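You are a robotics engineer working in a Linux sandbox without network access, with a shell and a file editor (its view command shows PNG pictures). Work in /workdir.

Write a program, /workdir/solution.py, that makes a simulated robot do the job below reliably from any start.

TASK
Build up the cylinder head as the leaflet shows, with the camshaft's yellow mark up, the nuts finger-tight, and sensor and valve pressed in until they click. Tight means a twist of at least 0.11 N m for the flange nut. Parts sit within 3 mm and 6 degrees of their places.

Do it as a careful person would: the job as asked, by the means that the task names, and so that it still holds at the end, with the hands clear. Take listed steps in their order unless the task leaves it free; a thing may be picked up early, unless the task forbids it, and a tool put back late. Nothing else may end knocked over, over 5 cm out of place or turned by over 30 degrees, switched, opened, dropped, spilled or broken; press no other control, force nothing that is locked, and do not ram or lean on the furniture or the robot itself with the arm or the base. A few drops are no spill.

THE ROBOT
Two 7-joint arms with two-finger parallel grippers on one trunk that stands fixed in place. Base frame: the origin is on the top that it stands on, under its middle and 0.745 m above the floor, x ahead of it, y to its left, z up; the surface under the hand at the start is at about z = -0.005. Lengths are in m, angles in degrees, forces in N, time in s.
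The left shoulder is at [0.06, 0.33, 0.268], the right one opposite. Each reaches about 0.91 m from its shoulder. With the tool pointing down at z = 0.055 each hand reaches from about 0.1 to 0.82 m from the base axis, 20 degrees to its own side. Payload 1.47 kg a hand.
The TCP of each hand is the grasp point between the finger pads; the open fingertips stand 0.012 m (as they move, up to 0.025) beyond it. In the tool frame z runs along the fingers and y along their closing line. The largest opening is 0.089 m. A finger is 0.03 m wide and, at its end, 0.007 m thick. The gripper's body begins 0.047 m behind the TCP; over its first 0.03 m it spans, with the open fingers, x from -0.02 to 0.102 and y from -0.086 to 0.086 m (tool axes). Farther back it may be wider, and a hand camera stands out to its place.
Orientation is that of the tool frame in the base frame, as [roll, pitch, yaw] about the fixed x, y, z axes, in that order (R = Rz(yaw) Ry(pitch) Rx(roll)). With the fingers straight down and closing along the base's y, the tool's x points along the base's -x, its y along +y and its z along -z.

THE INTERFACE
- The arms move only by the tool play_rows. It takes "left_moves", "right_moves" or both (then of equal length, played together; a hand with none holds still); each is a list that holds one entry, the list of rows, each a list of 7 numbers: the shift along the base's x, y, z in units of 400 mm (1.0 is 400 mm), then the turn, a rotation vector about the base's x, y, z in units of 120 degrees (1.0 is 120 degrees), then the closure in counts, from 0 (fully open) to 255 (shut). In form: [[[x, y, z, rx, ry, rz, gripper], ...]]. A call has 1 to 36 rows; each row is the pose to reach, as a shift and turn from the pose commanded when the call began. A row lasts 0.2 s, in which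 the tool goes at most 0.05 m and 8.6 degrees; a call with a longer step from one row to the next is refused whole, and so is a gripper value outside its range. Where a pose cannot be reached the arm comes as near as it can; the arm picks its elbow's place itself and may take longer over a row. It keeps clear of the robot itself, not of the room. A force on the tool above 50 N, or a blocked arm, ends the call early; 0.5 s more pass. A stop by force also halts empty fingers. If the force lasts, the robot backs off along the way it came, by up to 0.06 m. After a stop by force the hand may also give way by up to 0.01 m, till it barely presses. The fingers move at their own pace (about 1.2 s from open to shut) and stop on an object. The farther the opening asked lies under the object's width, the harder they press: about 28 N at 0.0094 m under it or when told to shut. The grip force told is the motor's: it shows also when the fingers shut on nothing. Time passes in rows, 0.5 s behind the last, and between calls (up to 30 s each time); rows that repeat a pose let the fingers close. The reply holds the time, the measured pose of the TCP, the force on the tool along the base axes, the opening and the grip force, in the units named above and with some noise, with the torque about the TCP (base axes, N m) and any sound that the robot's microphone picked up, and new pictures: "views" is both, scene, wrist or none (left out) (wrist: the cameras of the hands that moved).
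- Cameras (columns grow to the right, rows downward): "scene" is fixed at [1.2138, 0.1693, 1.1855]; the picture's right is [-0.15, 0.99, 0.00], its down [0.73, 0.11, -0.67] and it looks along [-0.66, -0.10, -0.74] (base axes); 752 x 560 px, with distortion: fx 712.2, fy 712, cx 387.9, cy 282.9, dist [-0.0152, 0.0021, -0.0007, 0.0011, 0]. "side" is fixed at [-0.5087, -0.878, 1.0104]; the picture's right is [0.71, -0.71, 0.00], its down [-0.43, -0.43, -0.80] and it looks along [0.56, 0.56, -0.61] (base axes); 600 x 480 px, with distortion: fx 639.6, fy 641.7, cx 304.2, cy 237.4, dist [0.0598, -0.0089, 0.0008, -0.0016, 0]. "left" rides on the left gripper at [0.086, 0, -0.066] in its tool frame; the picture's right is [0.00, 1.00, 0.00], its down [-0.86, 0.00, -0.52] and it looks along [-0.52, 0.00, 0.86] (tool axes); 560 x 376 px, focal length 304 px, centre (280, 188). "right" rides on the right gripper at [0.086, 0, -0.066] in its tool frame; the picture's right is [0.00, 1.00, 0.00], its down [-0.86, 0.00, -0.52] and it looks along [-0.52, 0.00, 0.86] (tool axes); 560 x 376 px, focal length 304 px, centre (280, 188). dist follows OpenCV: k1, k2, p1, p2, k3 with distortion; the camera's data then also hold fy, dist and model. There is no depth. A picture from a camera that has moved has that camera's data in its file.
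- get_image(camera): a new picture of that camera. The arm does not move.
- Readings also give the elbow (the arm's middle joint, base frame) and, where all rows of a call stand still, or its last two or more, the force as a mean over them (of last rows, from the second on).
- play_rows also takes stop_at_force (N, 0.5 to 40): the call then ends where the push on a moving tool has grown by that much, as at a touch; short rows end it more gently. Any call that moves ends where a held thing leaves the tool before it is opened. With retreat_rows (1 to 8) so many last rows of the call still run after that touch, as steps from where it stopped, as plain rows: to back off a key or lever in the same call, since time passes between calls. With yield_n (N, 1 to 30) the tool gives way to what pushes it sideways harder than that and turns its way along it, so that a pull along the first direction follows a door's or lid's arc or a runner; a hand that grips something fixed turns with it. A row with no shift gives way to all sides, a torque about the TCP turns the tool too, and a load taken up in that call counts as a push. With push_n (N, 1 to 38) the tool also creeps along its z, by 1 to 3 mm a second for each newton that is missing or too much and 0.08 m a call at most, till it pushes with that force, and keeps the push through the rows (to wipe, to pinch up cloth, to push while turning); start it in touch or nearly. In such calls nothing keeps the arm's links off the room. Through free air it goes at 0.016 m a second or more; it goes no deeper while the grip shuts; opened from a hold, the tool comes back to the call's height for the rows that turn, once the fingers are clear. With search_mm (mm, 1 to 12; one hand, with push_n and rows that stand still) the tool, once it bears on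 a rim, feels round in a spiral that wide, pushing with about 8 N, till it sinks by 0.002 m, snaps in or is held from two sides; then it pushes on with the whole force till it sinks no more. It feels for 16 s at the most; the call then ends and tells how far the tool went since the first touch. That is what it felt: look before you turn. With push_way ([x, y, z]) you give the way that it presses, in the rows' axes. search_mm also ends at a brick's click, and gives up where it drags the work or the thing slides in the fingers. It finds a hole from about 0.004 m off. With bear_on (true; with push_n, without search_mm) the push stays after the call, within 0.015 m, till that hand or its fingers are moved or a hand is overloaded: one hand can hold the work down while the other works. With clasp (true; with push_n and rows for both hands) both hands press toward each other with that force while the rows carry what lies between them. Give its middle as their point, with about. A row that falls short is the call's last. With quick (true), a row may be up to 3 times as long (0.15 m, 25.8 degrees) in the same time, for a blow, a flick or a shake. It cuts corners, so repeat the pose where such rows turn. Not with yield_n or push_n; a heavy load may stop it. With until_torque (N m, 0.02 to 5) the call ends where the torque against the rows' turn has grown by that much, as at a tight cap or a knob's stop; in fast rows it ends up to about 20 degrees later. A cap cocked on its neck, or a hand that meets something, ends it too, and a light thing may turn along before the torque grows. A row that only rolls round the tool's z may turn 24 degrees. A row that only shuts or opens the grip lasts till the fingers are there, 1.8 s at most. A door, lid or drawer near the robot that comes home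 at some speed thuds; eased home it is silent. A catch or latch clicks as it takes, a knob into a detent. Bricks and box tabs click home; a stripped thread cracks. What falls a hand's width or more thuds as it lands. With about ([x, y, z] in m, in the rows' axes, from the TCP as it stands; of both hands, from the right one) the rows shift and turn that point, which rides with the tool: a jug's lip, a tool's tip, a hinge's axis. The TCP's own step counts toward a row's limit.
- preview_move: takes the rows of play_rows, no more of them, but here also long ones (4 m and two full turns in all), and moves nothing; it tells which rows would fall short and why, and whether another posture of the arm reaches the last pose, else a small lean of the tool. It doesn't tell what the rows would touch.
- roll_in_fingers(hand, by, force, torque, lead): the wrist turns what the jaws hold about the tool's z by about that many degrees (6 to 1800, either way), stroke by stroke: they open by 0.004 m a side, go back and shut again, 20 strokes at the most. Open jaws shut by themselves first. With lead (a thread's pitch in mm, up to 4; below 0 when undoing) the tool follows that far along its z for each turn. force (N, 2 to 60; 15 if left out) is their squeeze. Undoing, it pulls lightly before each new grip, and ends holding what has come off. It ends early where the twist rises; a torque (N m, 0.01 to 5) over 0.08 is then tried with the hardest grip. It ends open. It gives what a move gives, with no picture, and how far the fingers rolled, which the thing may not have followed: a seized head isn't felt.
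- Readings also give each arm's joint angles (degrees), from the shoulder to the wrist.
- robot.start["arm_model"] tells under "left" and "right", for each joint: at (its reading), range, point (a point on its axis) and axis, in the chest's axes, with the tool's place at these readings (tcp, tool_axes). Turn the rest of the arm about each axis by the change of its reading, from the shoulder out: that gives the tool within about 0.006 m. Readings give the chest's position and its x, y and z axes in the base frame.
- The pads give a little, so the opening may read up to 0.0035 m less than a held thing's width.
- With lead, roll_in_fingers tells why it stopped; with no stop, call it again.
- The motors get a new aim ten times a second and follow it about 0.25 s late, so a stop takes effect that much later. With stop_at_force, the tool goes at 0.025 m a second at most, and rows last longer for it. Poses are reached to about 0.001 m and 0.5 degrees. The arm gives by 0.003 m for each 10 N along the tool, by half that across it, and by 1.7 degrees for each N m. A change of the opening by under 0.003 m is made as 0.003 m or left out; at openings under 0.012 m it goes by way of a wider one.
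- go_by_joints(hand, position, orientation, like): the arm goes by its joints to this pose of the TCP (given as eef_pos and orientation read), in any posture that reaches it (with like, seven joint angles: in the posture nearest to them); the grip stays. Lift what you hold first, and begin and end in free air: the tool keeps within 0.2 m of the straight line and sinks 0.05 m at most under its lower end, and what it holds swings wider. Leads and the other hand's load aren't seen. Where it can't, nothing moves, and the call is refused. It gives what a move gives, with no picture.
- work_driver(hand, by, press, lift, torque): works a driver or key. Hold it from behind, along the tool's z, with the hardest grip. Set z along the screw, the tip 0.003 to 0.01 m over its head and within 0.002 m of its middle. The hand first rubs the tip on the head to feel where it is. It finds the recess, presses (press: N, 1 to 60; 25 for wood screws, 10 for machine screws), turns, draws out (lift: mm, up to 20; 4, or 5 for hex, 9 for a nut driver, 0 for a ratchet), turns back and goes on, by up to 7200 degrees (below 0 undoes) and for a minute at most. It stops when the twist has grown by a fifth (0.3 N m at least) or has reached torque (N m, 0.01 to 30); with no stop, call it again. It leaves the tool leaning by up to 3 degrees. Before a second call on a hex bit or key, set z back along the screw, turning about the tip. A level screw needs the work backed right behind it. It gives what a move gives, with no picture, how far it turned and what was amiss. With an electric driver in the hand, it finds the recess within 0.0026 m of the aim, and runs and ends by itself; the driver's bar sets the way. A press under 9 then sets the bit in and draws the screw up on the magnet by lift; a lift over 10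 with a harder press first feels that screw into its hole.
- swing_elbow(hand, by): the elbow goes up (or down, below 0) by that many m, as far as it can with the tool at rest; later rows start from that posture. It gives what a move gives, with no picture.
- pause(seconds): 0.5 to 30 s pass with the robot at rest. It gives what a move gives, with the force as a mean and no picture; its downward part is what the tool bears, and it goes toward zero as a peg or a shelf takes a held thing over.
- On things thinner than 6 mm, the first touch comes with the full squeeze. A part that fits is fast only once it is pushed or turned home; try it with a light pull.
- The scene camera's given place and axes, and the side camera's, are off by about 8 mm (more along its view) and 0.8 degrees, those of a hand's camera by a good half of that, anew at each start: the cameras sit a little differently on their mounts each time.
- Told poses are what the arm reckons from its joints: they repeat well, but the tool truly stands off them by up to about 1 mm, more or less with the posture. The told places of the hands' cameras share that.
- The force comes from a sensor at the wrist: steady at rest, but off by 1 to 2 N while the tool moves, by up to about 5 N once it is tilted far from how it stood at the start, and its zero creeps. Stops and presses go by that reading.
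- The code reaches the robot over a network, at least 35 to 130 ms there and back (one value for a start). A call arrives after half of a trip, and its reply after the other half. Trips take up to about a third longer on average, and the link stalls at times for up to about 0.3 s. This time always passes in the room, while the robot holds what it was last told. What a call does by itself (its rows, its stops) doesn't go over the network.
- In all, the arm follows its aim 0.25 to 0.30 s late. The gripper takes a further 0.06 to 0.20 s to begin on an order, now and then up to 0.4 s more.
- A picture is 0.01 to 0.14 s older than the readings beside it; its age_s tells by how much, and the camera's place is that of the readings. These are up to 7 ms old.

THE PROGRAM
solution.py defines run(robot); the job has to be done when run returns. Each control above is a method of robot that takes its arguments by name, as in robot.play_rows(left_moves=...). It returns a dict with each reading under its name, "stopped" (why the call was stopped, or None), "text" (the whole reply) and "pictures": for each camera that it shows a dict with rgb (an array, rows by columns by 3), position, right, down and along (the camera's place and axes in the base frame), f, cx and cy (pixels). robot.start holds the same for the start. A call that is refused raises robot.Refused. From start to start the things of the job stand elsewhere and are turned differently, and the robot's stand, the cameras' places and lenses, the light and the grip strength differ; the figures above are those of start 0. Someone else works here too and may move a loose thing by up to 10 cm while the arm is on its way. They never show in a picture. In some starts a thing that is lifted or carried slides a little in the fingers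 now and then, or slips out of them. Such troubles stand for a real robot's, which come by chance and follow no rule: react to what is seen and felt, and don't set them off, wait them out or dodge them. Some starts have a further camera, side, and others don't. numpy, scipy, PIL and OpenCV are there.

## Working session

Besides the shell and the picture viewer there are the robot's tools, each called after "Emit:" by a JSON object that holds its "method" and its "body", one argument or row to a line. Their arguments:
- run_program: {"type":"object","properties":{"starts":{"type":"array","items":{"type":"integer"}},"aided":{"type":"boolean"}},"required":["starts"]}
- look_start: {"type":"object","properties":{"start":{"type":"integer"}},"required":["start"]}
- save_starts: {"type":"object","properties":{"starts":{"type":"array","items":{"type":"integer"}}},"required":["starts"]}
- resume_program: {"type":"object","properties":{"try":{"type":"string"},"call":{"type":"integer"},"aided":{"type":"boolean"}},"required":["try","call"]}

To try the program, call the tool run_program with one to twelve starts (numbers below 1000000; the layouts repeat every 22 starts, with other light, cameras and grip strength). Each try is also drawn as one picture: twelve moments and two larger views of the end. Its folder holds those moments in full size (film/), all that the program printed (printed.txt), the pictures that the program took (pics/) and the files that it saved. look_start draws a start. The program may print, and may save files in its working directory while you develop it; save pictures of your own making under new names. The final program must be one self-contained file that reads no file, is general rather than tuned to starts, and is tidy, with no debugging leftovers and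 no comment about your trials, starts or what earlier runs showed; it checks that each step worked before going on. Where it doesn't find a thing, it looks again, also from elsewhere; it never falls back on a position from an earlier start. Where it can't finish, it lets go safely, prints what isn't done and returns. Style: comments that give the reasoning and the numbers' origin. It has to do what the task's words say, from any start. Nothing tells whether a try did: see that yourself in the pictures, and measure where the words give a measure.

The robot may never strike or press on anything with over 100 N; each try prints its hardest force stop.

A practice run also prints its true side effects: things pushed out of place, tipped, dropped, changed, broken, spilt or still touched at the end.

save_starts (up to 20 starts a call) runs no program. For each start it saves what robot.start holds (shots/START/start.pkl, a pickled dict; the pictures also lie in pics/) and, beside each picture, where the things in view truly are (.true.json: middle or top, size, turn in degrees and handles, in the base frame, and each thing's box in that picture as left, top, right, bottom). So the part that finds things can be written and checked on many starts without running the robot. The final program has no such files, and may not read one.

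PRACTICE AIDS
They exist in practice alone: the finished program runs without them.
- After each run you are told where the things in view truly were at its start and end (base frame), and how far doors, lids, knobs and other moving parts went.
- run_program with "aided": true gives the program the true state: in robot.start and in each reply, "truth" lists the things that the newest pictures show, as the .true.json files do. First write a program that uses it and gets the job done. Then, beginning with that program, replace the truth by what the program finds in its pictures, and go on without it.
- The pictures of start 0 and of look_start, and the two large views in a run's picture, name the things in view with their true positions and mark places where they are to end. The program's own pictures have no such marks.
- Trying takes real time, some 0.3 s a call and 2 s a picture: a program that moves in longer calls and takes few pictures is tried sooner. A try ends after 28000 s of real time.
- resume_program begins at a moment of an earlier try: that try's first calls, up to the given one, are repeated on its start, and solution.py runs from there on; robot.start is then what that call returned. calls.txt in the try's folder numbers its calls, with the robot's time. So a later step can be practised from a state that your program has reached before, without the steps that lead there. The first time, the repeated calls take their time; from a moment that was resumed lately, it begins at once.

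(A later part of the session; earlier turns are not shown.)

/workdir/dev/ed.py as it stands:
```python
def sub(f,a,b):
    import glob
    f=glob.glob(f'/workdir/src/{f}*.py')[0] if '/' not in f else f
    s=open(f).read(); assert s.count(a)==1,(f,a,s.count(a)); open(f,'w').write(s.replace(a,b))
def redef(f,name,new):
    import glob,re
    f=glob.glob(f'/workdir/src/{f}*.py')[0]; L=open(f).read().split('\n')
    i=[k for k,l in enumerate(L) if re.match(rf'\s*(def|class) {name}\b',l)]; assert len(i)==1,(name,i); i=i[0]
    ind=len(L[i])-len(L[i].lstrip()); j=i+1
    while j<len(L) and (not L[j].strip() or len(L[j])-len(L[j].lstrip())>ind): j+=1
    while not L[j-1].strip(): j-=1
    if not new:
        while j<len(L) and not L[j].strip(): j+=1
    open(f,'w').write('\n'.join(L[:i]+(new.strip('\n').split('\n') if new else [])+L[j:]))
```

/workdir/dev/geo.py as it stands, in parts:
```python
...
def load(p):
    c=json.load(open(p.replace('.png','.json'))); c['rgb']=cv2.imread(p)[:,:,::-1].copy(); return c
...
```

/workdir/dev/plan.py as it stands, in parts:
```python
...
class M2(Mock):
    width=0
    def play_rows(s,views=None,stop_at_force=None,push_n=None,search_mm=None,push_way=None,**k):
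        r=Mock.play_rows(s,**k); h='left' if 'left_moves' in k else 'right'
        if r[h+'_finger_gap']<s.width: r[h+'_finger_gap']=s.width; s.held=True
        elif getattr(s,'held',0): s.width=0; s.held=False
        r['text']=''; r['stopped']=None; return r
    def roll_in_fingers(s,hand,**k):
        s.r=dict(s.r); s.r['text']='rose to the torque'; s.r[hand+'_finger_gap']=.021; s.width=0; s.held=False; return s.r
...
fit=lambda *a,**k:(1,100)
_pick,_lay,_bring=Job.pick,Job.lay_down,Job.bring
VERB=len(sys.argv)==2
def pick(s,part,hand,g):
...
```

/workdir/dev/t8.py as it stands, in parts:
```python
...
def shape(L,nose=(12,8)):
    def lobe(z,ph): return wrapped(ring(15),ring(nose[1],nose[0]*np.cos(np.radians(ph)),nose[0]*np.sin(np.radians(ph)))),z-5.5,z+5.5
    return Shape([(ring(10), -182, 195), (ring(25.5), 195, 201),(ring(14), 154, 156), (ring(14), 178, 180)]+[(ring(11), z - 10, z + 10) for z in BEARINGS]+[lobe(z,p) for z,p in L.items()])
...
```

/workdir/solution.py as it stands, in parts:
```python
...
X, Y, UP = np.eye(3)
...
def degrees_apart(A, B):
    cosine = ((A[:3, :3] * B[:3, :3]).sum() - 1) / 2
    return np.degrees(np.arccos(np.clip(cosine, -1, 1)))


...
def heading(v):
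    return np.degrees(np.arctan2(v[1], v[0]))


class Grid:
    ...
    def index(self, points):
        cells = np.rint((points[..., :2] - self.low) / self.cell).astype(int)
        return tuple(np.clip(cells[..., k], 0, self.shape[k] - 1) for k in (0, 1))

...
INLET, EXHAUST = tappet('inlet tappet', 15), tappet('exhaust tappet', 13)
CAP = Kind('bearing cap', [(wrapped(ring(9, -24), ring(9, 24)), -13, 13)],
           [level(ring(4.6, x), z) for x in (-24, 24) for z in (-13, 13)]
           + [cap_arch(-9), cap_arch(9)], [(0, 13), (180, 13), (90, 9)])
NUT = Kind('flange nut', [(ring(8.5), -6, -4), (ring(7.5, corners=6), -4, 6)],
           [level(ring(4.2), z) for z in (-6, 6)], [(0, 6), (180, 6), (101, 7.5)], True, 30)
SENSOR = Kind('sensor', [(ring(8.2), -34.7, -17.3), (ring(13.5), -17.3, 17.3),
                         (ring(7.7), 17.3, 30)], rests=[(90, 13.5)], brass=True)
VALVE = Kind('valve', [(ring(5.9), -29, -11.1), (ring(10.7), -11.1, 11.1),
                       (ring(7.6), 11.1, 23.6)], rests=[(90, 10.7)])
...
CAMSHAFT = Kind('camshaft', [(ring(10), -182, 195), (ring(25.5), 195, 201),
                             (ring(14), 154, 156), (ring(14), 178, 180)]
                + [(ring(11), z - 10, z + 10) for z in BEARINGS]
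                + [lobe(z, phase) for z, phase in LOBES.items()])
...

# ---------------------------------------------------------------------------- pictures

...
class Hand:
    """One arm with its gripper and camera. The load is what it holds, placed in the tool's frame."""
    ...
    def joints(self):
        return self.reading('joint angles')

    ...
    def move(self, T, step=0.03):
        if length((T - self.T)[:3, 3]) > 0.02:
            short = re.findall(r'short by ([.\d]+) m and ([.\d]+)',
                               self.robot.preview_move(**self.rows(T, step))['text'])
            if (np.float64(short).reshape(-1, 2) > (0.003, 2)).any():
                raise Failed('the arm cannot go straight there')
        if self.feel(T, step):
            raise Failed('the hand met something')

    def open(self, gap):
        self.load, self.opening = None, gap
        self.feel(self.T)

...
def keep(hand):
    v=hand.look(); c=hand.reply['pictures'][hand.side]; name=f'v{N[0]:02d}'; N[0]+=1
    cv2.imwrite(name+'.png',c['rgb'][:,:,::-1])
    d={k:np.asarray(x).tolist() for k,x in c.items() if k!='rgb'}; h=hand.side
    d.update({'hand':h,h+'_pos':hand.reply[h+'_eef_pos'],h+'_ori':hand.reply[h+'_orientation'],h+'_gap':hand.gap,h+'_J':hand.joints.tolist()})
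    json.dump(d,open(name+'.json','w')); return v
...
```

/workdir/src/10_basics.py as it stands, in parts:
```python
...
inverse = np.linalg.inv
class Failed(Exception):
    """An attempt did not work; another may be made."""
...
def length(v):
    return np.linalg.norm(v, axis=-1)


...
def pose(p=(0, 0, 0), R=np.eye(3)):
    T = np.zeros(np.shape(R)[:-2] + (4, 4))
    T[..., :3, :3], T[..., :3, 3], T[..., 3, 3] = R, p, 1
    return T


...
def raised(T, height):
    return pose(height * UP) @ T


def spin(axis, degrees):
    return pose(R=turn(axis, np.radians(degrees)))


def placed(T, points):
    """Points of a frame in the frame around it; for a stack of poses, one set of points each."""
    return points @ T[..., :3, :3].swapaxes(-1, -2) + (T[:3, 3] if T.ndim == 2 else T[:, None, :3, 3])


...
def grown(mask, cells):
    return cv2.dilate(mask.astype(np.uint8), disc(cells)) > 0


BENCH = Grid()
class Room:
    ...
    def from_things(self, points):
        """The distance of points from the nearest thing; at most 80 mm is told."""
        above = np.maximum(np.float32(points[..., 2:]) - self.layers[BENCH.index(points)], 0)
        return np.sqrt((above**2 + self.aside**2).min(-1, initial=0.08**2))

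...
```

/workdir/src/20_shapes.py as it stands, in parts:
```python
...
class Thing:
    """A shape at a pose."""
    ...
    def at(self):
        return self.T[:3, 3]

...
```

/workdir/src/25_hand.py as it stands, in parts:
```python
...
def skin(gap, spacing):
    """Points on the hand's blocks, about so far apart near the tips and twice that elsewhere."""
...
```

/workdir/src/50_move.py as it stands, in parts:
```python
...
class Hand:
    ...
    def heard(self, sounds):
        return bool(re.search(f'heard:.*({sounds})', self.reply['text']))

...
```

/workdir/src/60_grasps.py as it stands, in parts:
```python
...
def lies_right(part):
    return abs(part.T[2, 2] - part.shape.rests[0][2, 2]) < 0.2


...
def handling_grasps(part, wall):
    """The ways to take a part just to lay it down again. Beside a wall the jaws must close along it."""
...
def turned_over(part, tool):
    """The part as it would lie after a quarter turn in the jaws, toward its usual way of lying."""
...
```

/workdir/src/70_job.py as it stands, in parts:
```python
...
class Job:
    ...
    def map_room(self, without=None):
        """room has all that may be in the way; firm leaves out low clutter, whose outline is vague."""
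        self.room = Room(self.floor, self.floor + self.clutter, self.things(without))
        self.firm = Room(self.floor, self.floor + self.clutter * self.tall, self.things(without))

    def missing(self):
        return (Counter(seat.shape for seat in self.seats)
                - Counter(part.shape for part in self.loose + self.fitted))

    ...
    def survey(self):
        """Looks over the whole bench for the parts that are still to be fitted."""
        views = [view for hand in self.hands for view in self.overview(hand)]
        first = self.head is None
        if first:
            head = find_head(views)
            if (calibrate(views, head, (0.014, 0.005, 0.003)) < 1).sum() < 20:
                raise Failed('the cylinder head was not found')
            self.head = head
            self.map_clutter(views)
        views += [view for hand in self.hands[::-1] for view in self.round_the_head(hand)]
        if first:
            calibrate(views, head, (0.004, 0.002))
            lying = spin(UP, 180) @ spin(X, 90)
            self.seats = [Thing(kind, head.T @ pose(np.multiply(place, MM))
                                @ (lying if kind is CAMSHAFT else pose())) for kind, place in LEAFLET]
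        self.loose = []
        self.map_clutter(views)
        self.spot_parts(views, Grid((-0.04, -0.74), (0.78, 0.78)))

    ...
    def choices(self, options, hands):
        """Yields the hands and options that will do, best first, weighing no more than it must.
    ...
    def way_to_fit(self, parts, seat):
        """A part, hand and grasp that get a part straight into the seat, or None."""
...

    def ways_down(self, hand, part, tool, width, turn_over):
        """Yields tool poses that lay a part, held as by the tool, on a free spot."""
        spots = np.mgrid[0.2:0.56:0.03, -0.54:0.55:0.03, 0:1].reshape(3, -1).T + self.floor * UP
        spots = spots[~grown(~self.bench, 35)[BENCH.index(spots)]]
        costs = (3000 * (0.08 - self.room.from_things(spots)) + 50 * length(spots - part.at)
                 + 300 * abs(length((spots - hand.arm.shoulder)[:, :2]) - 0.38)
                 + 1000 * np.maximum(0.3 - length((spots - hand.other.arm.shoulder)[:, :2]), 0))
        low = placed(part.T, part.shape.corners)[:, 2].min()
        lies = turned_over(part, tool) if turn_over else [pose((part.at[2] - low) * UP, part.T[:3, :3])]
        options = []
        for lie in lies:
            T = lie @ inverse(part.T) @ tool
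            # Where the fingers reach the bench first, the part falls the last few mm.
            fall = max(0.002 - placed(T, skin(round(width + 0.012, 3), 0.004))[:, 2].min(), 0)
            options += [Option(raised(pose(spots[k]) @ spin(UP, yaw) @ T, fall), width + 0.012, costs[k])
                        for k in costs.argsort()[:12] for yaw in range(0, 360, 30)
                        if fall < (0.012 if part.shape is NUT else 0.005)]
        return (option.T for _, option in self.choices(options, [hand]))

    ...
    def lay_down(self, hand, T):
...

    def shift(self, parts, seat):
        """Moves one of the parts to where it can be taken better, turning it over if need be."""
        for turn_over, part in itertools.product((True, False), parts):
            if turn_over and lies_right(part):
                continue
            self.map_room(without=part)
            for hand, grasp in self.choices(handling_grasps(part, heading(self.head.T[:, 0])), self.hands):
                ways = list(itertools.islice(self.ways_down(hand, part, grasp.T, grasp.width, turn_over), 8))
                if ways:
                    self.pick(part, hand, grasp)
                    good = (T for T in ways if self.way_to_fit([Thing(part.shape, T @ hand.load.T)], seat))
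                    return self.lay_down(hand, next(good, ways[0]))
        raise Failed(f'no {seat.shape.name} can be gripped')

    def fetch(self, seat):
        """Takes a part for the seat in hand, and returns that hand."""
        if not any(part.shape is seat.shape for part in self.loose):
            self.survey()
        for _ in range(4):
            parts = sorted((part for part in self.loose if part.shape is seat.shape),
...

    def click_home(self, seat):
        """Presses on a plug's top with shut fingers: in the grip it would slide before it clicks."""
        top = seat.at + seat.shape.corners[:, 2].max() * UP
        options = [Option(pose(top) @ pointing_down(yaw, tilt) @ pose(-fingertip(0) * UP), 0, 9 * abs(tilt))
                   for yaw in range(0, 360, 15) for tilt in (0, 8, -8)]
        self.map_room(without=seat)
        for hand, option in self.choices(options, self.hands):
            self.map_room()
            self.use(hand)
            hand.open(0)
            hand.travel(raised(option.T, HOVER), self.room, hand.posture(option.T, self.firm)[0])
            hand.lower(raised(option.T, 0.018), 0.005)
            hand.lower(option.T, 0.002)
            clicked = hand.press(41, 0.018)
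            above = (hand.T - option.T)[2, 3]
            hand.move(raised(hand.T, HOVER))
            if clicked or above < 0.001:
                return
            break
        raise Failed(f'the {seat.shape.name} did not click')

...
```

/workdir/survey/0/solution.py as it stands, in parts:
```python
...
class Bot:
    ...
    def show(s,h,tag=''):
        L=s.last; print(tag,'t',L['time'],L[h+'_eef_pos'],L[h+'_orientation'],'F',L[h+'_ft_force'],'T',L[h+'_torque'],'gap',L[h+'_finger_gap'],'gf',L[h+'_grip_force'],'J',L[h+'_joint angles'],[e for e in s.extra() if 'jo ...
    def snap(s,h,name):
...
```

```bash
cd /workdir && df -h . | tail -1 && du -sh runs && cat > dev/wrap.py <<'EOF'


# ---- dev wrapper
import json, pickle, time, traceback
KINDS={k.name:k for k in(INLET,EXHAUST,CAP,NUT,SENSOR,VALVE,CAMSHAFT)}
D={'n':0,'calls':0,'t':0,'job':None,'stack':[]}
def log(*a):
    with open('log.txt','a') as f: f.write(f"[{D['t']:.0f} c{D['calls']}] "+' '.join(str(x) for x in a)+'\n')
def mm(v): return (np.asarray(v)*1000).round(1).tolist()
def state(job):
    return dict(head=job.head.T,clutter=job.clutter,bench=job.bench,tall=job.tall,loose=[(p.shape.name,p.T) for p in job.loose],seats=[(p.shape.name,p.T) for p in job.seats],
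      fitted=[job.seats.index(s) for s in job.fitted],cams=[h.camera.__dict__ for h in job.hands],resting=[h.resting for h in job.hands],at_work=job.at_work and job.at_work.side)
class Spy:
    def __init__(s,r): s._r=r; s.start=r.start; s.Refused=r.Refused
    def __getattr__(s,n):
        f=getattr(s._r,n)
        def g(**k):
            try: r=f(**k)
            except s.Refused as e: log('   refused',n,str(e)[:150]); raise
            D['calls']+=1; D['t']=r.get('time',D['t'])
            if n!='preview_move':
                h=k.get('hand') or ('left' if 'left_moves' in k else 'right')
                extra={a:b for a,b in k.items() if a in('stop_at_force','push_n','search_mm','by')}
                heard=re.findall('heard:.*',r['text'])
                with open('moves.txt','a') as o: o.write(f"{D['calls']} {D['t']:.1f} {n} {h} {extra} p{mm(r[h+'_eef_pos'])} o{r[h+'_orientation']} F{r[h+'_ft_force']} M{r[h+'_torque']} g{r[h+'_finger_gap']} {r['stopped']} {heard}\n")
                if r['stopped'] or heard or n=='roll_in_fingers': log('  ',n,extra,'z',mm(r[h+'_eef_pos'][2]),'F',r[h+'_ft_force'],(r['stopped'] or ' '.join(re.findall('stopped:.*',r['text'])))[:70],*heard)
            return r
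        return g
_look=Hand.look
def look(hand):
    v=_look(hand); c=hand.reply['pictures'][hand.side]; name=f"v{D['n']:03d}"; D['n']+=1; h=hand.side; job=D['job']
    cv2.imwrite(name+'.png',c['rgb'][:,:,::-1])
    d={k:np.asarray(x).tolist() for k,x in c.items() if k!='rgb'}
    d.update({'hand':h,h+'_pos':hand.reply[h+'_eef_pos'],h+'_ori':hand.reply[h+'_orientation'],h+'_gap':hand.gap,'stack':D['stack'],'mount':hand.camera.mount.tolist(),
      'load':hand.load and (hand.load.shape.name,hand.load.T.tolist()),'fitted':len(job.fitted),'loose':[(p.shape.name,p.T.tolist()) for p in job.loose]})
    json.dump(d,open(name+'.json','w')); v.name=name
    return v
Hand.look=look
_fit=fit
def fit(thing,views,twists,others=()):
    T=thing.T; r=_fit(thing,views,twists,others)
    if 'spot_parts' not in D['stack']: log('   fit',getattr(thing.shape,'name','head'),[v.name for v in views],'share %.2f px %d'%r,'moved',mm((thing.T-T)[:3,3]),'%.1f deg'%degrees_apart(T,thing.T))
    return r
def trace(name,describe=None,after=None):
    f=getattr(Job,name,None)
    if not f: return
    def g(job,*a,**k):
        D['job']=job; D['stack']=D['stack']+[name]
        if describe: log(name,describe(job,*a))
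        try: r=f(job,*a,**k)
        except Failed as e:
            if len(D['stack'])==1: log('FAILED',e.args[0])
            raise
        finally: D['stack']=D['stack'][:-1]
        if after: after(job,r,*a)
        return r
    setattr(Job,name,g)
def ypr(T): return f"yaw {heading(np.cross(UP,T[:3,1])):.0f} lean {np.degrees(np.arccos(min(1,-T[2,2])))*np.sign(T[2,0]+1e-6):.0f}"
def dump(job,*a): pickle.dump(state(job),open(f"state{len(job.fitted):02d}.pkl",'wb')); log('STATE',len(job.fitted),'cpu',round(time.process_time()))
trace('begin',None,dump); trace('install',lambda j,s:f'{s.shape.name} {mm(s.at)}',dump)
trace('survey',lambda j:''); trace('search',lambda j,p:mm(p)); trace('spot_parts',None,lambda j,r,*a:log('missing',{k.name:v for k,v in j.missing().items()},'odd',[(p.shape.name,mm(p.at),round(p.T[2,2],1)) for p in j.loose if not lies_right(p)]))
trace('pick',lambda j,p,h,g:f'{p.shape.name} {mm(p.at)} {h.side} {ypr(g.T)} w {mm(g.width)} open {mm(g.opening)}',lambda j,r,p,h,g:log('   gap',h.gap))
trace('lay_down',lambda j,h,T:f'{mm(T[:3,3])} {ypr(T)}')
trace('bring',None,lambda j,T,s,h:log('   brought',ypr(T),'off',mm((h.T-T)[:3,3]),'J',h.joints.round().tolist()))
for _n in('aim','tighten','click_home','inspect','finish'): trace(_n)
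_run=run
def run(robot):
    try: _run(Spy(robot))
    except Exception: log(traceback.format_exc()); raise
    log('END cpu',round(time.process_time()))
EOF
cat > dev/build.sh <<'EOF'
#!/bin/sh
cd /workdir && cat src/[0-9]*.py dev/wrap.py $1 > solution.py && python -c "import solution" && wc -l solution.py
EOF
chmod +x dev/build.sh; dev/build.sh; (OMP_NUM_THREADS=1 python dev/plan.py 0 2 3 6 > /tmp/a.txt 2>&1 &
OMP_NUM_THREADS=1 python dev/plan.py 11 15 16 13 > /tmp/b.txt 2>&1; wait); cat /tmp/a.txt /tmp/b.txt | cut -c1-100
```

```text
/dev/vda        252G  3.2G   78G   4% /
778M	runs
1644 solution.py
layout 0
  LAY inlet tappet [0.449 0.519 0.025] yaw 45 lean 9
  pick camshaft [0.108 0.005 0.035] left yaw -96 lean 0 open+ 12 crowd 135
  LAY bearing cap [ 0.269 -0.513  0.025] yaw -20 lean 9
  LAY valve [0.448 0.514 0.025] yaw 28 lean 9
  cpu 40 {'J': 110, 'r': 386, 'X': 19}
layout 2
  LAY bearing cap [ 0.419 -0.181  0.017] yaw -3 lean 9
  LAY valve [0.344 0.455 0.02 ] yaw 139 lean 0
  cpu 27 {'J': 84, 'r': 377, 'X': 4}
layout 3
  LAY inlet tappet [0.265 0.545 0.027] yaw 45 lean 42
  LAY bearing cap [ 0.357 -0.484  0.027] yaw -28 lean 42
  LAY flange nut [ 0.378 -0.273  0.027] yaw 48 lean 20
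  LAY valve [0.383 0.543 0.023] yaw 45 lean 0
  LAY sensor [0.383 0.542 0.018] yaw 62 lean 0
  cpu 117 {'J': 96, 'r': 412, 'X': 6}
layout 6
  LAY flange nut [ 0.38  -0.539  0.032] yaw 55 lean 31
  LAY valve [ 0.417 -0.336  0.027] yaw -57 lean 9
  cpu 67 {'X': 14, 'J': 104, 'r': 375}
layout 11
  LAY exhaust tappet [0.26  0.099 0.025] yaw -90 lean 0
  LAY exhaust tappet [0.254 0.09  0.025] yaw 180 lean 0
  LAY exhaust tappet [0.254 0.09  0.025] yaw 180 lean 0
  LAY exhaust tappet [0.254 0.09  0.025] yaw 180 lean 0
  FAILED exhaust tappet [ 0.423 -0.277  0.109] the exhaust tappet would not lie as it must
  LAY bearing cap [ 0.381 -0.541  0.025] yaw -42 lean 31
  LAY flange nut [ 0.432 -0.418  0.027] yaw -12 lean 9
  LAY flange nut [ 0.404 -0.491  0.025] yaw -119 lean 0
  LAY flange nut [ 0.432 -0.411  0.025] yaw -50 lean 0
  LAY sensor [ 0.441 -0.416  0.02 ] yaw 36 lean 0
  cpu 132 {'J': 94, 'r': 442, 'X': 5}
layout 15
  pick camshaft [ 0.138 -0.077  0.016] left yaw -76 lean 5 open+ 7 crowd 99
  LAY bearing cap [ 0.264 -0.538  0.028] yaw 27 lean 42
  LAY flange nut [ 0.414 -0.457  0.027] yaw -61 lean 20
  LAY valve [ 0.418 -0.44   0.023] yaw 61 lean 9
  cpu 56 {'J': 105, 'r': 391, 'X': 14}
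layout 16
  LAY bearing cap [ 0.198 -0.026  0.019] yaw 115 lean 42
  LAY flange nut [ 0.399 -0.175  0.018] yaw 158 lean 0
  LAY valve [ 0.39  -0.143  0.02 ] yaw 34 lean 9
  cpu 72 {'J': 101, 'r': 387, 'X': 7}
layout 13
  LAY bearing cap [ 0.384 -0.542  0.025] yaw -29 lean 31
  FAILED bearing cap [ 0.378 -0.196  0.151] no bearing cap can be gripped
  LAY flange nut [ 0.381 -0.54   0.029] yaw -19 lean 31
  pick valve [0.186 0.398 0.008] left yaw -21 lean 42 open+ 12 crowd 115
  LAY valve [0.423 0.514 0.029] yaw 69 lean 42
  LAY sensor [0.46  0.405 0.028] yaw 36 lean 20
  cpu 56 {'J': 111, 'r': 390, 'X': 26}
```

```bash
cd /workdir && python - <<'EOF'
exec(open('dev/ed.py').read())
redef('70','ways_down','''
    def free_spots(self, hand, seat):
        """Places on the bench with room around them, in easy reach and near the seat, best first."""
        spots = np.mgrid[0.19:0.6:0.04, -0.56:0.57:0.04, 0:1].reshape(3, -1).T + self.floor * UP
        spots = spots[~grown(~self.bench, 35)[BENCH.index(spots)]]
        own, other = (length((spots - each.arm.shoulder)[:, :2]) for each in (hand, hand.other))
        costs = (100 * length(spots - seat.at) - 3000 * self.room.from_things(spots)
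                 + 200 * abs(own - 0.4) + 1000 * np.maximum(0.3 - np.minimum(own, other), 0))
        return spots[costs.argsort()[:20]]

    def ways_down(self, part, hand, grasp, seat, turn_over):
        """Yields tool poses that lay a part down on a free spot, once it is held by a grasp."""
        opening, tools = grasp.width + 0.012, []
        height = part.at[2] - placed(part.T, part.shape.corners)[:, 2].min()
        for lie in turned_over(part, grasp.T) if turn_over else [pose(height * UP, part.T[:3, :3])]:
            T = lie @ inverse(part.T) @ grasp.T
            # Where the fingers reach the bench first, the part falls the last few mm.
            fall = max(0.002 - placed(T, skin(round(opening, 3), 0.004))[:, 2].min(), 0)
            if fall < (0.012 if part.shape is NUT else 0.005):
                tools += [spin(UP, yaw) @ raised(T, fall) for yaw in range(0, 360, 30)]
        for spot in self.free_spots(hand, seat) if tools else ():
            for _, option in itertools.islice(
                    self.choices([Option(pose(spot) @ T, opening) for T in tools], [hand]), 3):
                yield option.T
''')
redef('70','shift','''
    def shift(self, parts, seat):
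        """Moves one of the parts to where it can be taken better, turning it over if need be."""
        for turn_over, part in itertools.product((True, False), parts):
            if turn_over and lies_right(part):
                continue
            self.map_room(without=part)
            for hand, grasp in self.choices(handling_grasps(part, heading(self.head.T[:, 0])), self.hands):
                best = None
                for T in self.ways_down(part, hand, grasp, seat, turn_over):
                    good = self.way_to_fit([Thing(part.shape, T @ inverse(grasp.T) @ part.T)], seat)
                    best = T if good or best is None else best
                    if good:
                        break
                if best is not None:
                    self.pick(part, hand, grasp)
                    return self.lay_down(hand, best)
        raise Failed(f'no {seat.shape.name} can be gripped')
''')
sub('dev/wrap.py',"'fitted':len(job.fitted),","'fitted':len(job.fitted),'truth':hand.reply.get('truth'),")
EOF
OMP_NUM_THREADS=1 python dev/plan.py 11 2 | cut -c1-100; dev/build.sh
```

```text
layout 11
  LAY exhaust tappet [ 0.582 -0.076  0.025] yaw -30 lean 0
  LAY bearing cap [ 0.431 -0.521  0.025] yaw -42 lean 31
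  LAY flange nut [0.228 0.072 0.027] yaw 78 lean 9
  LAY flange nut [ 0.424 -0.47   0.025] yaw 121 lean 0
  LAY flange nut [ 0.426 -0.451  0.025] yaw 70 lean 0
  LAY sensor [ 0.433 -0.443  0.02 ] yaw -84 lean 0
  cpu 99 {'J': 92, 'r': 421, 'X': 3}
layout 2
  LAY bearing cap [ 0.435 -0.192  0.017] yaw 57 lean 9
  LAY valve [ 0.236 -0.085  0.02 ] yaw -41 lean 0
  cpu 23 {'J': 84, 'r': 376, 'X': 4}
1653 solution.py
```

Emit:
{"method": "run_program", "body": {
  "starts": [1,5,7,10],
  "aided": true
}}

```text
start 1: the program ran to its end; ended at 605 s after 476 calls; force stops 0; side effects: vg cam is still touched; picture: runs/025_start1/film.png
truly, at the start (base frame, m): exhaust tappet middle [0.526, -0.007, 0.005], turned -27.0 degrees; inlet tappet middle [0.388, 0.398, 0.005], turned -88.0 degrees; inlet tappet middle [0.637, 0.174, 0.005], turned 163.0 degrees; exhaust tappet middle [0.401, 0.553, 0.005], turned -21.0 degrees; exhaust tappet middle [0.585, 0.325, 0.005], turned 105.0 degrees; inlet tappet middle [0.356, 0.615, 0.005], turned 144.0 degrees; inlet tappet middle [0.271, 0.369, 0.005], turned -42.0 degrees; exhaust tappet middle [0.393, 0.501, 0.005], turned 104.0 degrees; camshaft middle [0.14, 0.092, 0.012], turned -94.0 degrees; bearing cap middle [0.24, -0.167, 0.005], turned -109.0 degrees; bearing cap middle [0.156, -0.225, 0.005], turned -153.0 degrees; bearing cap middle [0.379, -0.223, 0.005], turned -160.0 degrees; flange nut middle [0.263, -0.382, -0.002], turned -67.0 degrees; flange nut middle [0.398, -0.32, -0.002], turned 157.0 degrees; flange nut middle [0.023, -0.231, -0.002], turned 62.0 degrees; flange nut middle [0.26, 0.104, -0.002], turned -41.0 degrees
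truly, at the end (base frame, m): exhaust tappet middle [0.358, -0.069, 0.103], turned -49.0 degrees; inlet tappet middle [0.366, 0.003, 0.103], turned 2.0 degrees; inlet tappet middle [0.384, 0.168, 0.103], turned -173.0 degrees; exhaust tappet middle [0.388, 0.203, 0.103], turned -72.0 degrees; exhaust tappet middle [0.37, 0.038, 0.103], turned -19.0 degrees; inlet tappet middle [0.38, 0.132, 0.103], turned 137.0 degrees; inlet tappet middle [0.362, -0.033, 0.103], turned -102.0 degrees; exhaust tappet middle [0.377, 0.097, 0.103], turned 23.0 degrees; camshaft middle [0.154, 0.585, 0.366], turned -109.0 degrees; bearing cap middle [0.24, -0.167, 0.005], turned -109.0 degrees; bearing cap middle [0.156, -0.225, 0.005], turned -153.0 degrees; bearing cap middle [0.379, -0.223, 0.005], turned -160.0 degrees; flange nut middle [0.263, -0.382, -0.002], turned -67.0 degrees; flange nut middle [0.398, -0.32, -0.002], turned 157.0 degrees; flange nut middle [0.023, -0.231, -0.002], turned 62.0 degrees; flange nut middle [0.26, 0.104, -0.002], turned -41.0 degrees
Trying again: the arm was stopped on its way.
Trying again: the arm was stopped on its way.
Trying again: the arm was stopped on its way.
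Trying again: the arm was stopped on its way.
Trying again: the arm was stopped on its way.
Trying again: the camshaft did not go in.
Trying again: the camshaft did not go in.
Trying again: the camshaft did not go in.
Trying again: the camshaft did not go in.
Trying again: the camshaft did not go in.

start 5: the program ran to its end; ended at 1116 s after 832 calls; force stops 1, the hardest at 134 N; side effects: none; picture: runs/025_start5/film.png
truly, at the start (base frame, m): exhaust tappet middle [0.515, 0.429, 0.007], turned -71.0 degrees; inlet tappet middle [0.402, 0.6, 0.007], turned 8.0 degrees; inlet tappet middle [0.538, 0.064, 0.007], turned 19.0 degrees; exhaust tappet middle [0.275, 0.33, 0.007], turned 112.0 degrees; exhaust tappet middle [0.218, 0.378, 0.007], turned -161.0 degrees; inlet tappet middle [0.307, 0.471, 0.007], turned -100.0 degrees; inlet tappet middle [0.313, 0.275, 0.007], turned -111.0 degrees; exhaust tappet middle [0.394, 0.539, 0.007], turned -175.0 degrees; camshaft middle [0.145, -0.028, 0.019], turned -82.0 degrees; bearing cap middle [0.213, -0.42, 0.008], turned 77.0 degrees; bearing cap middle [0.318, -0.398, 0.008], turned 25.0 degrees; bearing cap middle [0.409, -0.424, 0.008], turned -89.0 degrees; flange nut middle [0.482, -0.021, 0.0], turned -170.0 degrees; flange nut middle [0.333, -0.186, 0.0], turned -10.0 degrees; flange nut middle [0.421, -0.175, 0.0], turned -104.0 degrees; flange nut middle [0.23, -0.22, 0.0], turned 24.0 degrees
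truly, at the end (base frame, m): exhaust tappet middle [0.373, 0.082, 0.105], turned -31.0 degrees; inlet tappet middle [0.378, 0.153, 0.105], turned -147.0 degrees; inlet tappet middle [0.363, -0.048, 0.105], turned -34.0 degrees; exhaust tappet middle [0.36, -0.084, 0.105], turned -121.0 degrees; exhaust tappet middle [0.368, 0.022, 0.105], turned -180.0 degrees; inlet tappet middle [0.375, 0.117, 0.105], turned 0.0 degrees; inlet tappet middle [0.366, -0.012, 0.105], turned -145.0 degrees; exhaust tappet middle [0.381, 0.189, 0.105], turned -89.0 degrees; camshaft middle [0.375, 0.109, 0.134], turned -95.0 degrees; bearing cap middle [0.213, -0.42, 0.008], turned 77.0 degrees; bearing cap middle [0.318, -0.398, 0.008], turned 25.0 degrees; bearing cap middle [0.409, -0.424, 0.008], turned -89.0 degrees; flange nut middle [0.482, -0.021, 0.0], turned -170.0 degrees; flange nut middle [0.333, -0.186, 0.0], turned -10.0 degrees; flange nut middle [0.421, -0.175, 0.0], turned -104.0 degrees; flange nut middle [0.23, -0.22, 0.0], turned 24.0 degrees
Trying again: the arm was stopped on its way.
Trying again: the arm was stopped on its way.
Trying again: the arm was stopped on its way.
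Trying again: the arm was stopped on its way.
Trying again: the arm was stopped on its way.
Trying again: the camshaft did not go in.
Trying again: the camshaft did not go in.
Trying again: the camshaft did not go in.
Trying again: the camshaft did not go in.
Trying again: the camshaft slipped out of the fingers.
Trying again: no camshaft was found.
Trying again: no camshaft was found.
Trying again: no camshaft was found.

start 7: the program ran to its end; ended at 2791 s after 1457 calls; force stops 0; side effects: none; picture: runs/025_start7/film.png
truly, at the start (base frame, m): exhaust tappet middle [0.331, 0.164, 0.007], turned -78.0 degrees; inlet tappet middle [0.56, 0.316, 0.007], turned -39.0 degrees; inlet tappet middle [0.242, 0.366, 0.007], turned 150.0 degrees; exhaust tappet middle [0.498, 0.169, 0.007], turned -121.0 degrees; exhaust tappet middle [0.301, 0.414, 0.007], turned 25.0 degrees; inlet tappet middle [0.493, 0.035, 0.007], turned -15.0 degrees; inlet tappet middle [0.126, 0.216, 0.007], turned 61.0 degrees; exhaust tappet middle [0.548, 0.182, 0.007], turned 10.0 degrees; camshaft middle [0.232, -0.029, 0.034], turned -93.0 degrees; bearing cap middle [0.52, -0.036, 0.007], turned -69.0 degrees; bearing cap middle [0.45, -0.292, 0.007], turned -163.0 degrees; bearing cap middle [0.485, -0.554, 0.007], turned -3.0 degrees; flange nut middle [0.317, -0.293, 0.0], turned -20.0 degrees; flange nut middle [0.286, -0.341, 0.0], turned -161.0 degrees; flange nut middle [0.394, -0.481, 0.0], turned 143.0 degrees; flange nut middle [0.388, -0.297, 0.0], turned 119.0 degrees
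truly, at the end (base frame, m): exhaust tappet middle [0.382, -0.2, 0.105], turned -120.0 degrees; inlet tappet middle [0.37, 0.038, 0.105], turned 9.0 degrees; inlet tappet middle [0.372, 0.002, 0.105], turned 167.0 degrees; exhaust tappet middle [0.376, -0.092, 0.105], turned -147.0 degrees; exhaust tappet middle [0.368, 0.074, 0.105], turned -107.0 degrees; inlet tappet middle [0.38, -0.164, 0.105], turned -132.0 degrees; inlet tappet middle [0.378, -0.127, 0.105], turned 19.0 degrees; exhaust tappet middle [0.374, -0.032, 0.105], turned -93.0 degrees; camshaft middle [0.374, -0.054, 0.134], turned -87.0 degrees; bearing cap middle [0.375, -0.063, 0.148], turned 93.0 degrees; bearing cap middle [0.366, 0.105, 0.148], turned -87.0 degrees; bearing cap middle [0.383, -0.229, 0.148], turned -87.0 degrees; flange nut middle [0.343, 0.103, 0.167], turned -91.0 degrees; flange nut middle [0.391, 0.105, 0.167], turned 81.0 degrees; flange nut middle [0.359, -0.231, 0.167], turned -88.0 degrees; flange nut middle [0.407, -0.228, 0.167], turned 84.0 degrees
Trying again: the arm was stopped on its way.
Trying again: the arm was stopped on its way.
Trying again: the arm was stopped on its way.
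Trying again: the arm was stopped on its way.
Trying again: the arm was stopped on its way.
Trying again: the arm was stopped on its way.
Trying again: the valve did not click.
Trying again: no valve was found.
Trying again: no valve was found.
Trying again: no valve was found.
Trying again: no valve was found.
Trying again: no valve was found.
Trying again: no valve was found.

start 10: the program ran to its end; ended at 1277 s after 856 calls; force stops 4, the hardest at 101 N; side effects: none; picture: runs/025_start10/film.png
truly, at the start (base frame, m): exhaust tappet middle [0.295, 0.627, 0.007], turned -23.0 degrees; inlet tappet middle [0.342, 0.419, 0.007], turned -39.0 degrees; inlet tappet middle [0.498, 0.227, 0.007], turned -167.0 degrees; exhaust tappet middle [0.606, 0.192, 0.007], turned -35.0 degrees; exhaust tappet middle [0.654, 0.469, 0.007], turned 23.0 degrees; inlet tappet middle [0.394, 0.629, 0.007], turned -144.0 degrees; inlet tappet middle [0.199, 0.534, 0.007], turned -77.0 degrees; exhaust tappet middle [0.542, 0.545, 0.007], turned -64.0 degrees; camshaft middle [0.211, 0.176, 0.014], turned -101.0 degrees; bearing cap middle [0.284, -0.292, 0.007], turned -111.0 degrees; bearing cap middle [0.541, 0.136, 0.007], turned -59.0 degrees; bearing cap middle [0.383, -0.082, 0.007], turned 170.0 degrees; flange nut middle [0.314, -0.161, 0.0], turned 149.0 degrees; flange nut middle [0.305, -0.05, 0.0], turned -174.0 degrees; flange nut middle [0.536, 0.031, 0.0], turned -3.0 degrees; flange nut middle [0.121, -0.024, 0.0], turned -173.0 degrees
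truly, at the end (base frame, m): exhaust tappet middle [0.402, 0.202, 0.105], turned -74.0 degrees; inlet tappet middle [0.392, 0.108, 0.105], turned -30.0 degrees; inlet tappet middle [0.388, 0.072, 0.105], turned -91.0 degrees; exhaust tappet middle [0.384, 0.036, 0.105], turned -26.0 degrees; exhaust tappet middle [0.414, 0.309, 0.105], turned -44.0 degrees; inlet tappet middle [0.41, 0.273, 0.105], turned 180.0 degrees; inlet tappet middle [0.406, 0.237, 0.105], turned 67.0 degrees; exhaust tappet middle [0.396, 0.143, 0.105], turned 80.0 degrees; camshaft middle [0.427, 0.206, 0.131], turned -136.0 degrees; bearing cap middle [0.284, -0.292, 0.007], turned -111.0 degrees; bearing cap middle [0.541, 0.136, 0.007], turned -59.0 degrees; bearing cap middle [0.383, -0.082, 0.007], turned 170.0 degrees; flange nut middle [0.314, -0.161, 0.0], turned 149.0 degrees; flange nut middle [0.305, -0.05, 0.0], turned -174.0 degrees; flange nut middle [0.536, 0.031, 0.0], turned -3.0 degrees; flange nut middle [0.121, -0.024, 0.0], turned -173.0 degrees
Trying again: the camshaft did not go in.
Trying again: the camshaft did not go in.
Trying again: the camshaft did not go in.
Trying again: the camshaft slipped out of the fingers.
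Trying again: no camshaft was found.
Trying again: no camshaft was found.
Trying again: no camshaft was found.
Trying again: no camshaft was found.
```

```bash
cd /workdir && grep -h -B3 "arm was stopped" runs/025_start1/log.txt | cut -c1-170 | head -12; echo; sed -n '/install camshaft/,$p' runs/025_start1/log.txt | head -24 | cut -c1-170; echo; sed -n '/install camshaft/,$p' runs/025_start5/log.txt | head -14 | cut -c1-170; echo;  sed -n '/install camshaft/,$p' runs/025_start10/log.txt | head -14 | cut -c1-170
```

```text
[184 c121]    refused go_by_joints it found no way there; nothing moved
[184 c121]    refused go_by_joints it found no way there; nothing moved
[186 c122]    refused go_by_joints it found no way there; nothing moved
[186 c122] FAILED the arm was stopped on its way
--
[187 c123]    refused go_by_joints it found no way there; nothing moved
[187 c123]    refused go_by_joints it found no way there; nothing moved
[189 c124]    refused go_by_joints it found no way there; nothing moved
[189 c124] FAILED the arm was stopped on its way
--
[521 c361]    refused go_by_joints it found no way there; nothing moved
[521 c361]    refused go_by_joints it found no way there; nothing moved

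[501 c348] install camshaft [373.2, 67.2, 132.2]
[501 c348] pick camshaft [139.4, 84.2, 10.8] left yaw 86 lean 10 w 30.0 open 37.0
[511 c353]    fit camshaft ['v056'] share 0.61 px 1833 moved [0.3, -0.4, 0.5] 0.3 deg
[519 c360]    gap 0.03
[521 c361]    refused go_by_joints it found no way there; nothing moved
[521 c361]    refused go_by_joints it found no way there; nothing moved
[523 c362]    refused go_by_joints it found no way there; nothing moved
[523 c362] FAILED the arm was stopped on its way
[523 c362] install camshaft [373.2, 67.2, 132.2]
[523 c362]    refused go_by_joints it found no way there; nothing moved
[523 c362]    refused go_by_joints it found no way there; nothing moved
[523 c362]    refused go_by_joints it found no way there; nothing moved
[523 c362]    refused go_by_joints it found no way there; nothing moved
[523 c362]    refused go_by_joints it found no way there; nothing moved
[523 c362]    refused go_by_joints it found no way there; nothing moved
[523 c362]    refused go_by_joints it found no way there; nothing moved
[523 c362]    refused go_by_joints it found no way there; nothing moved
[523 c362]    refused go_by_joints it found no way there; nothing moved
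[525 c363]    refused go_by_joints it found no way there; nothing moved
[525 c363]    refused go_by_joints it found no way there; nothing moved
[527 c364]    refused go_by_joints it found no way there; nothing moved
[527 c364] FAILED the arm was stopped on its way
[527 c364] install camshaft [373.2, 67.2, 132.2]
[527 c364]    refused go_by_joints it found no way there; nothing moved

[527 c347] install camshaft [369.8, 52.7, 134.6]
[527 c347] pick camshaft [145.4, -36.5, 19.5] left yaw -82 lean 10 w 30.0 open 42.0
[535 c353]    fit camshaft ['v056'] share 0.54 px 2223 moved [0.1, 1.1, -1.5] 0.8 deg
[544 c360]    gap 0.0315
[549 c365]    play_rows {'stop_at_force': 5} z 224.8 F [-0.7, 1.3, -6.3] stopped in row 2 (left hand): the force on the tool changed by as much
[552 c368]    play_rows {'stop_at_force': 5} z 223.9 F [-1.8, 0.7, -6.6] stopped in row 3 (left hand): the force on the tool changed by as much
[553 c370]    play_rows {'stop_at_force': 5} z 223.2 F [-1.5, 2.3, -6.1] stopped in row 3 (left hand): the force on the tool changed by as much
[558 c371]    play_rows {'push_n': 7, 'search_mm': 4} z 208.2 F [1.5, 0.2, -5.8] stopped in row 1 (left hand): it sank and bears again, or is held from
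[560 c373] FAILED the camshaft did not go in
[560 c373] install camshaft [369.8, 52.7, 134.6]
[564 c377]    play_rows {'stop_at_force': 5} z 226.7 F [-0.6, 0.3, -7.1] stopped in row 3 (left hand): the force on the tool changed by as much
[566 c380]    play_rows {'stop_at_force': 5} z 222.0 F [-0.5, 2.7, -6.5] stopped in row 3 (left hand): the force on the tool changed by as much
[567 c382]    play_rows {'stop_at_force': 5} z 221.0 F [-0.7, 3.1, -6.7] stopped in row 3 (left hand): the force on the tool changed by as much
[578 c385] FAILED the camshaft did not go in

[506 c353] install camshaft [399.2, 172.6, 134.7]
[506 c353] pick camshaft [209.0, 168.1, 13.7] right yaw 79 lean 0 w 30.0 open 42.0
[521 c361]    fit camshaft ['v056'] share 0.67 px 1807 moved [0.4, 0.3, 0.7] 0.2 deg
[530 c368]    gap 0.0304
[536 c373]    play_rows {'stop_at_force': 5} z 194.2 F [-3.3, 1.4, -6.4] stopped in row 8 (right hand): the force on the tool changed by as muc
[538 c376]    play_rows {'stop_at_force': 5} z 185.3 F [-2.4, 0.5, -6.6] stopped in row 4 (right hand): the force on the tool changed by as muc
[540 c378]    play_rows {'stop_at_force': 5} z 184.2 F [-0.7, 0.4, -5.6] stopped in row 4 (right hand): the force on the tool changed by as muc
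[554 c379]    play_rows {'push_n': 7, 'search_mm': 4} z 175.6 F [1.5, -0.4, -7.8] stopped in row 1 (right hand): it sank and bears again, or is held fro
[556 c381] FAILED the camshaft did not go in
[556 c381] install camshaft [399.2, 172.6, 134.7]
[560 c385]    play_rows {'stop_at_force': 5} z 186.9 F [-1.1, 1.5, -7.1] stopped in row 9 (right hand): the force on the tool changed by as muc
[562 c387]    play_rows {'stop_at_force': 5} z 186.9 F [-0.7, 0.8, -6.2] stopped in row 3 (right hand): the force on the tool changed by as muc
[564 c389]    play_rows {'stop_at_force': 5} z 187.0 F [-0.5, 0.4, -5.7] stopped in row 4 (right hand): the force on the tool changed by as muc
[580 c390]    play_rows {'push_n': 7, 'search_mm': 4} z 164.7 F [0.3, 0.9, -4.0] stopped in row 1 (right hand): it sank and bears again, or is held fro
```

```bash
cd /workdir && sed -n '/install valve/,$p' runs/025_start7/log.txt | head -24 | cut -c1-170; grep -h "brought" runs/025_start7/log.txt | cut -c1-80; grep -h " fit " runs/025_start7/log.txt | cut -c1-110
```

```text
[1847 c662] install valve [326.8, 18.2, 122.2]
[1847 c662] pick valve [377.0, 431.0, 5.3] left yaw 51 lean 45 w 21.4 open 33.4
[1858 c668]    fit valve ['v087'] share 0.62 px 282 moved [-0.2, -0.6, 0.0] 0.0 deg
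[1867 c675]    gap 0.0218
[1869 c676]    refused go_by_joints it found no way there; nothing moved
[1869 c676]    refused go_by_joints it found no way there; nothing moved
[1871 c677]    refused go_by_joints it found no way there; nothing moved
[1871 c677] FAILED the arm was stopped on its way
[1871 c677] install valve [326.8, 18.2, 122.2]
[1871 c677]    refused go_by_joints it found no way there; nothing moved
[1871 c677]    refused go_by_joints it found no way there; nothing moved
[1871 c677]    refused go_by_joints it found no way there; nothing moved
[1871 c677]    refused go_by_joints it found no way there; nothing moved
[1871 c677]    refused go_by_joints it found no way there; nothing moved
[1871 c677]    refused go_by_joints it found no way there; nothing moved
[1871 c677]    refused go_by_joints it found no way there; nothing moved
[1871 c677]    refused go_by_joints it found no way there; nothing moved
[1871 c677]    refused go_by_joints it found no way there; nothing moved
[1871 c677]    refused go_by_joints it found no way there; nothing moved
[1871 c677]    refused go_by_joints it found no way there; nothing moved
[1871 c677]    refused go_by_joints it found no way there; nothing moved
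[1871 c677]    refused go_by_joints it found no way there; nothing moved
[1871 c677]    refused go_by_joints it found no way there; nothing moved
[1885 c688]    play_rows {'stop_at_force': 5} z 153.0 F [-1.8, -0.6, -1.2] stopped in row 5 (left hand): the force on the tool changed by as much
[186 c126]    brought yaw -87 lean 0 off [0.2, -0.2, 0.9] J [54.0, 28.0, 3.0, 95
[236 c155]    brought yaw -72 lean 0 off [0.2, 0.2, -0.5] J [54.0, 22.0, 1.0, 10
[293 c191]    brought yaw -72 lean 0 off [0.2, 0.1, 0.0] J [43.0, 4.0, 4.0, 129.
[364 c244]    brought yaw 78 lean -0 off [0.0, 0.7, -0.4] J [40.0, -1.0, 3.0, 13
[410 c278]    brought yaw 93 lean 0 off [-0.2, -1.1, -0.0] J [23.0, -16.0, 0.0, 
[451 c308]    brought yaw 93 lean 0 off [-0.7, 1.2, 0.6] J [53.0, 16.0, 0.0, 113
[493 c334]    brought yaw 93 lean 0 off [0.4, -0.8, -0.1] J [48.0, 9.0, 1.0, 123
[530 c364]    brought yaw -87 lean 0 off [-0.0, 0.8, -0.3] J [40.0, -5.0, -0.0, 
[566 c392]    brought yaw 93 lean -0 off [0.2, -0.8, -0.2] J [73.0, 5.0, -26.0, 
[618 c419]    brought yaw -177 lean 0 off [-0.4, 0.1, 0.2] J [42.0, 10.0, 10.0, 
[655 c448]    brought yaw 3 lean 0 off [0.8, 0.1, 0.5] J [55.0, 14.0, -0.0, 108.
[695 c478]    brought yaw 3 lean 0 off [0.6, -0.3, -0.1] J [15.0, -22.0, 2.0, 14
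[729 c504]    brought yaw 3 lean 0 off [0.5, -0.0, 8.1] J [42.0, -12.0, 0.0, 135
[908 c528]    brought yaw 3 lean 0 off [-0.1, -0.1, 8.2] J [39.0, -5.0, -0.0, 12
[1117 c557]    brought yaw -177 lean 0 off [-0.3, -0.2, 8.4] J [54.0, 10.0, 3.0,
[1305 c583]    brought yaw 3 lean 0 off [0.9, 0.1, 7.7] J [50.0, 16.0, 3.0, 101.
[1495 c608]    brought yaw 3 lean 0 off [0.2, -0.2, 7.8] J [19.0, -29.0, -1.0, 1
[1698 c656]    brought yaw 3 lean -0 off [0.5, -0.1, 8.4] J [14.0, -18.0, 3.0, 1
[1895 c689]    brought yaw -177 lean -45 off [1.2, -0.9, 5.9] J [68.0, -9.0, 2.0
[166 c111]    fit inlet tappet ['v031'] share 0.60 px 383 moved [0.1, 0.2, 0.0] 0.0 deg
[213 c138]    fit inlet tappet ['v034'] share 0.66 px 385 moved [0.0, -0.2, 0.0] 0.0 deg
[252 c166]    fit inlet tappet ['v037'] share 0.67 px 387 moved [-0.5, -0.4, 0.0] 0.0 deg
[307 c202]    fit inlet tappet ['v040'] share 0.67 px 404 moved [0.0, 0.0, 0.0] 0.0 deg
[341 c228]    fit inlet tappet ['v041'] share 0.69 px 387 moved [0.3, 0.6, 0.0] 0.0 deg
[383 c259]    fit exhaust tappet ['v044'] share 0.67 px 344 moved [0.2, -0.8, 0.0] 0.0 deg
[426 c291]    fit exhaust tappet ['v047'] share 0.69 px 338 moved [0.0, 0.0, 0.0] 0.0 deg
[469 c320]    fit exhaust tappet ['v050'] share 0.70 px 338 moved [0.0, -0.3, 0.0] 0.0 deg
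[508 c347]    fit exhaust tappet ['v053'] share 0.66 px 337 moved [-0.3, -0.2, 0.0] 0.0 deg
[546 c377]    fit camshaft ['v056'] share 0.71 px 1758 moved [0.3, 0.0, 0.3] 0.1 deg
[577 c402]    fit bearing cap ['v059'] share 0.57 px 389 moved [0.2, 0.6, 0.0] 0.3 deg
[634 c431]    fit bearing cap ['v062'] share 0.56 px 409 moved [-0.1, -0.7, 0.0] 0.1 deg
[672 c461]    fit bearing cap ['v065'] share 0.54 px 407 moved [-0.2, 0.9, 0.0] 0.3 deg
[709 c490]    fit flange nut ['v068'] share 0.64 px 286 moved [-0.4, 0.0, 0.0] 6.8 deg
[889 c514]    fit flange nut ['v071'] share 0.68 px 281 moved [-0.3, -0.2, 0.0] 5.3 deg
[1093 c540]    fit flange nut ['v074'] share 0.66 px 283 moved [-0.0, -0.4, 0.0] 8.6 deg
[1284 c568]    fit flange nut ['v077'] share 0.67 px 286 moved [-0.4, 0.2, 0.0] 6.6 deg
[1477 c594]    fit flange nut ['v080'] share 0.71 px 283 moved [-0.3, -0.6, 0.0] 11.5 deg
[1649 c619]    fit flange nut ['v083'] share 0.61 px 267 moved [-0.0, -0.6, 0.0] 6.1 deg
[1678 c642]    fit flange nut ['v084'] share 0.68 px 286 moved [-0.6, 0.3, 0.0] 3.2 deg
[1858 c668]    fit valve ['v087'] share 0.62 px 282 moved [-0.2, -0.6, 0.0] 0.0 deg
```

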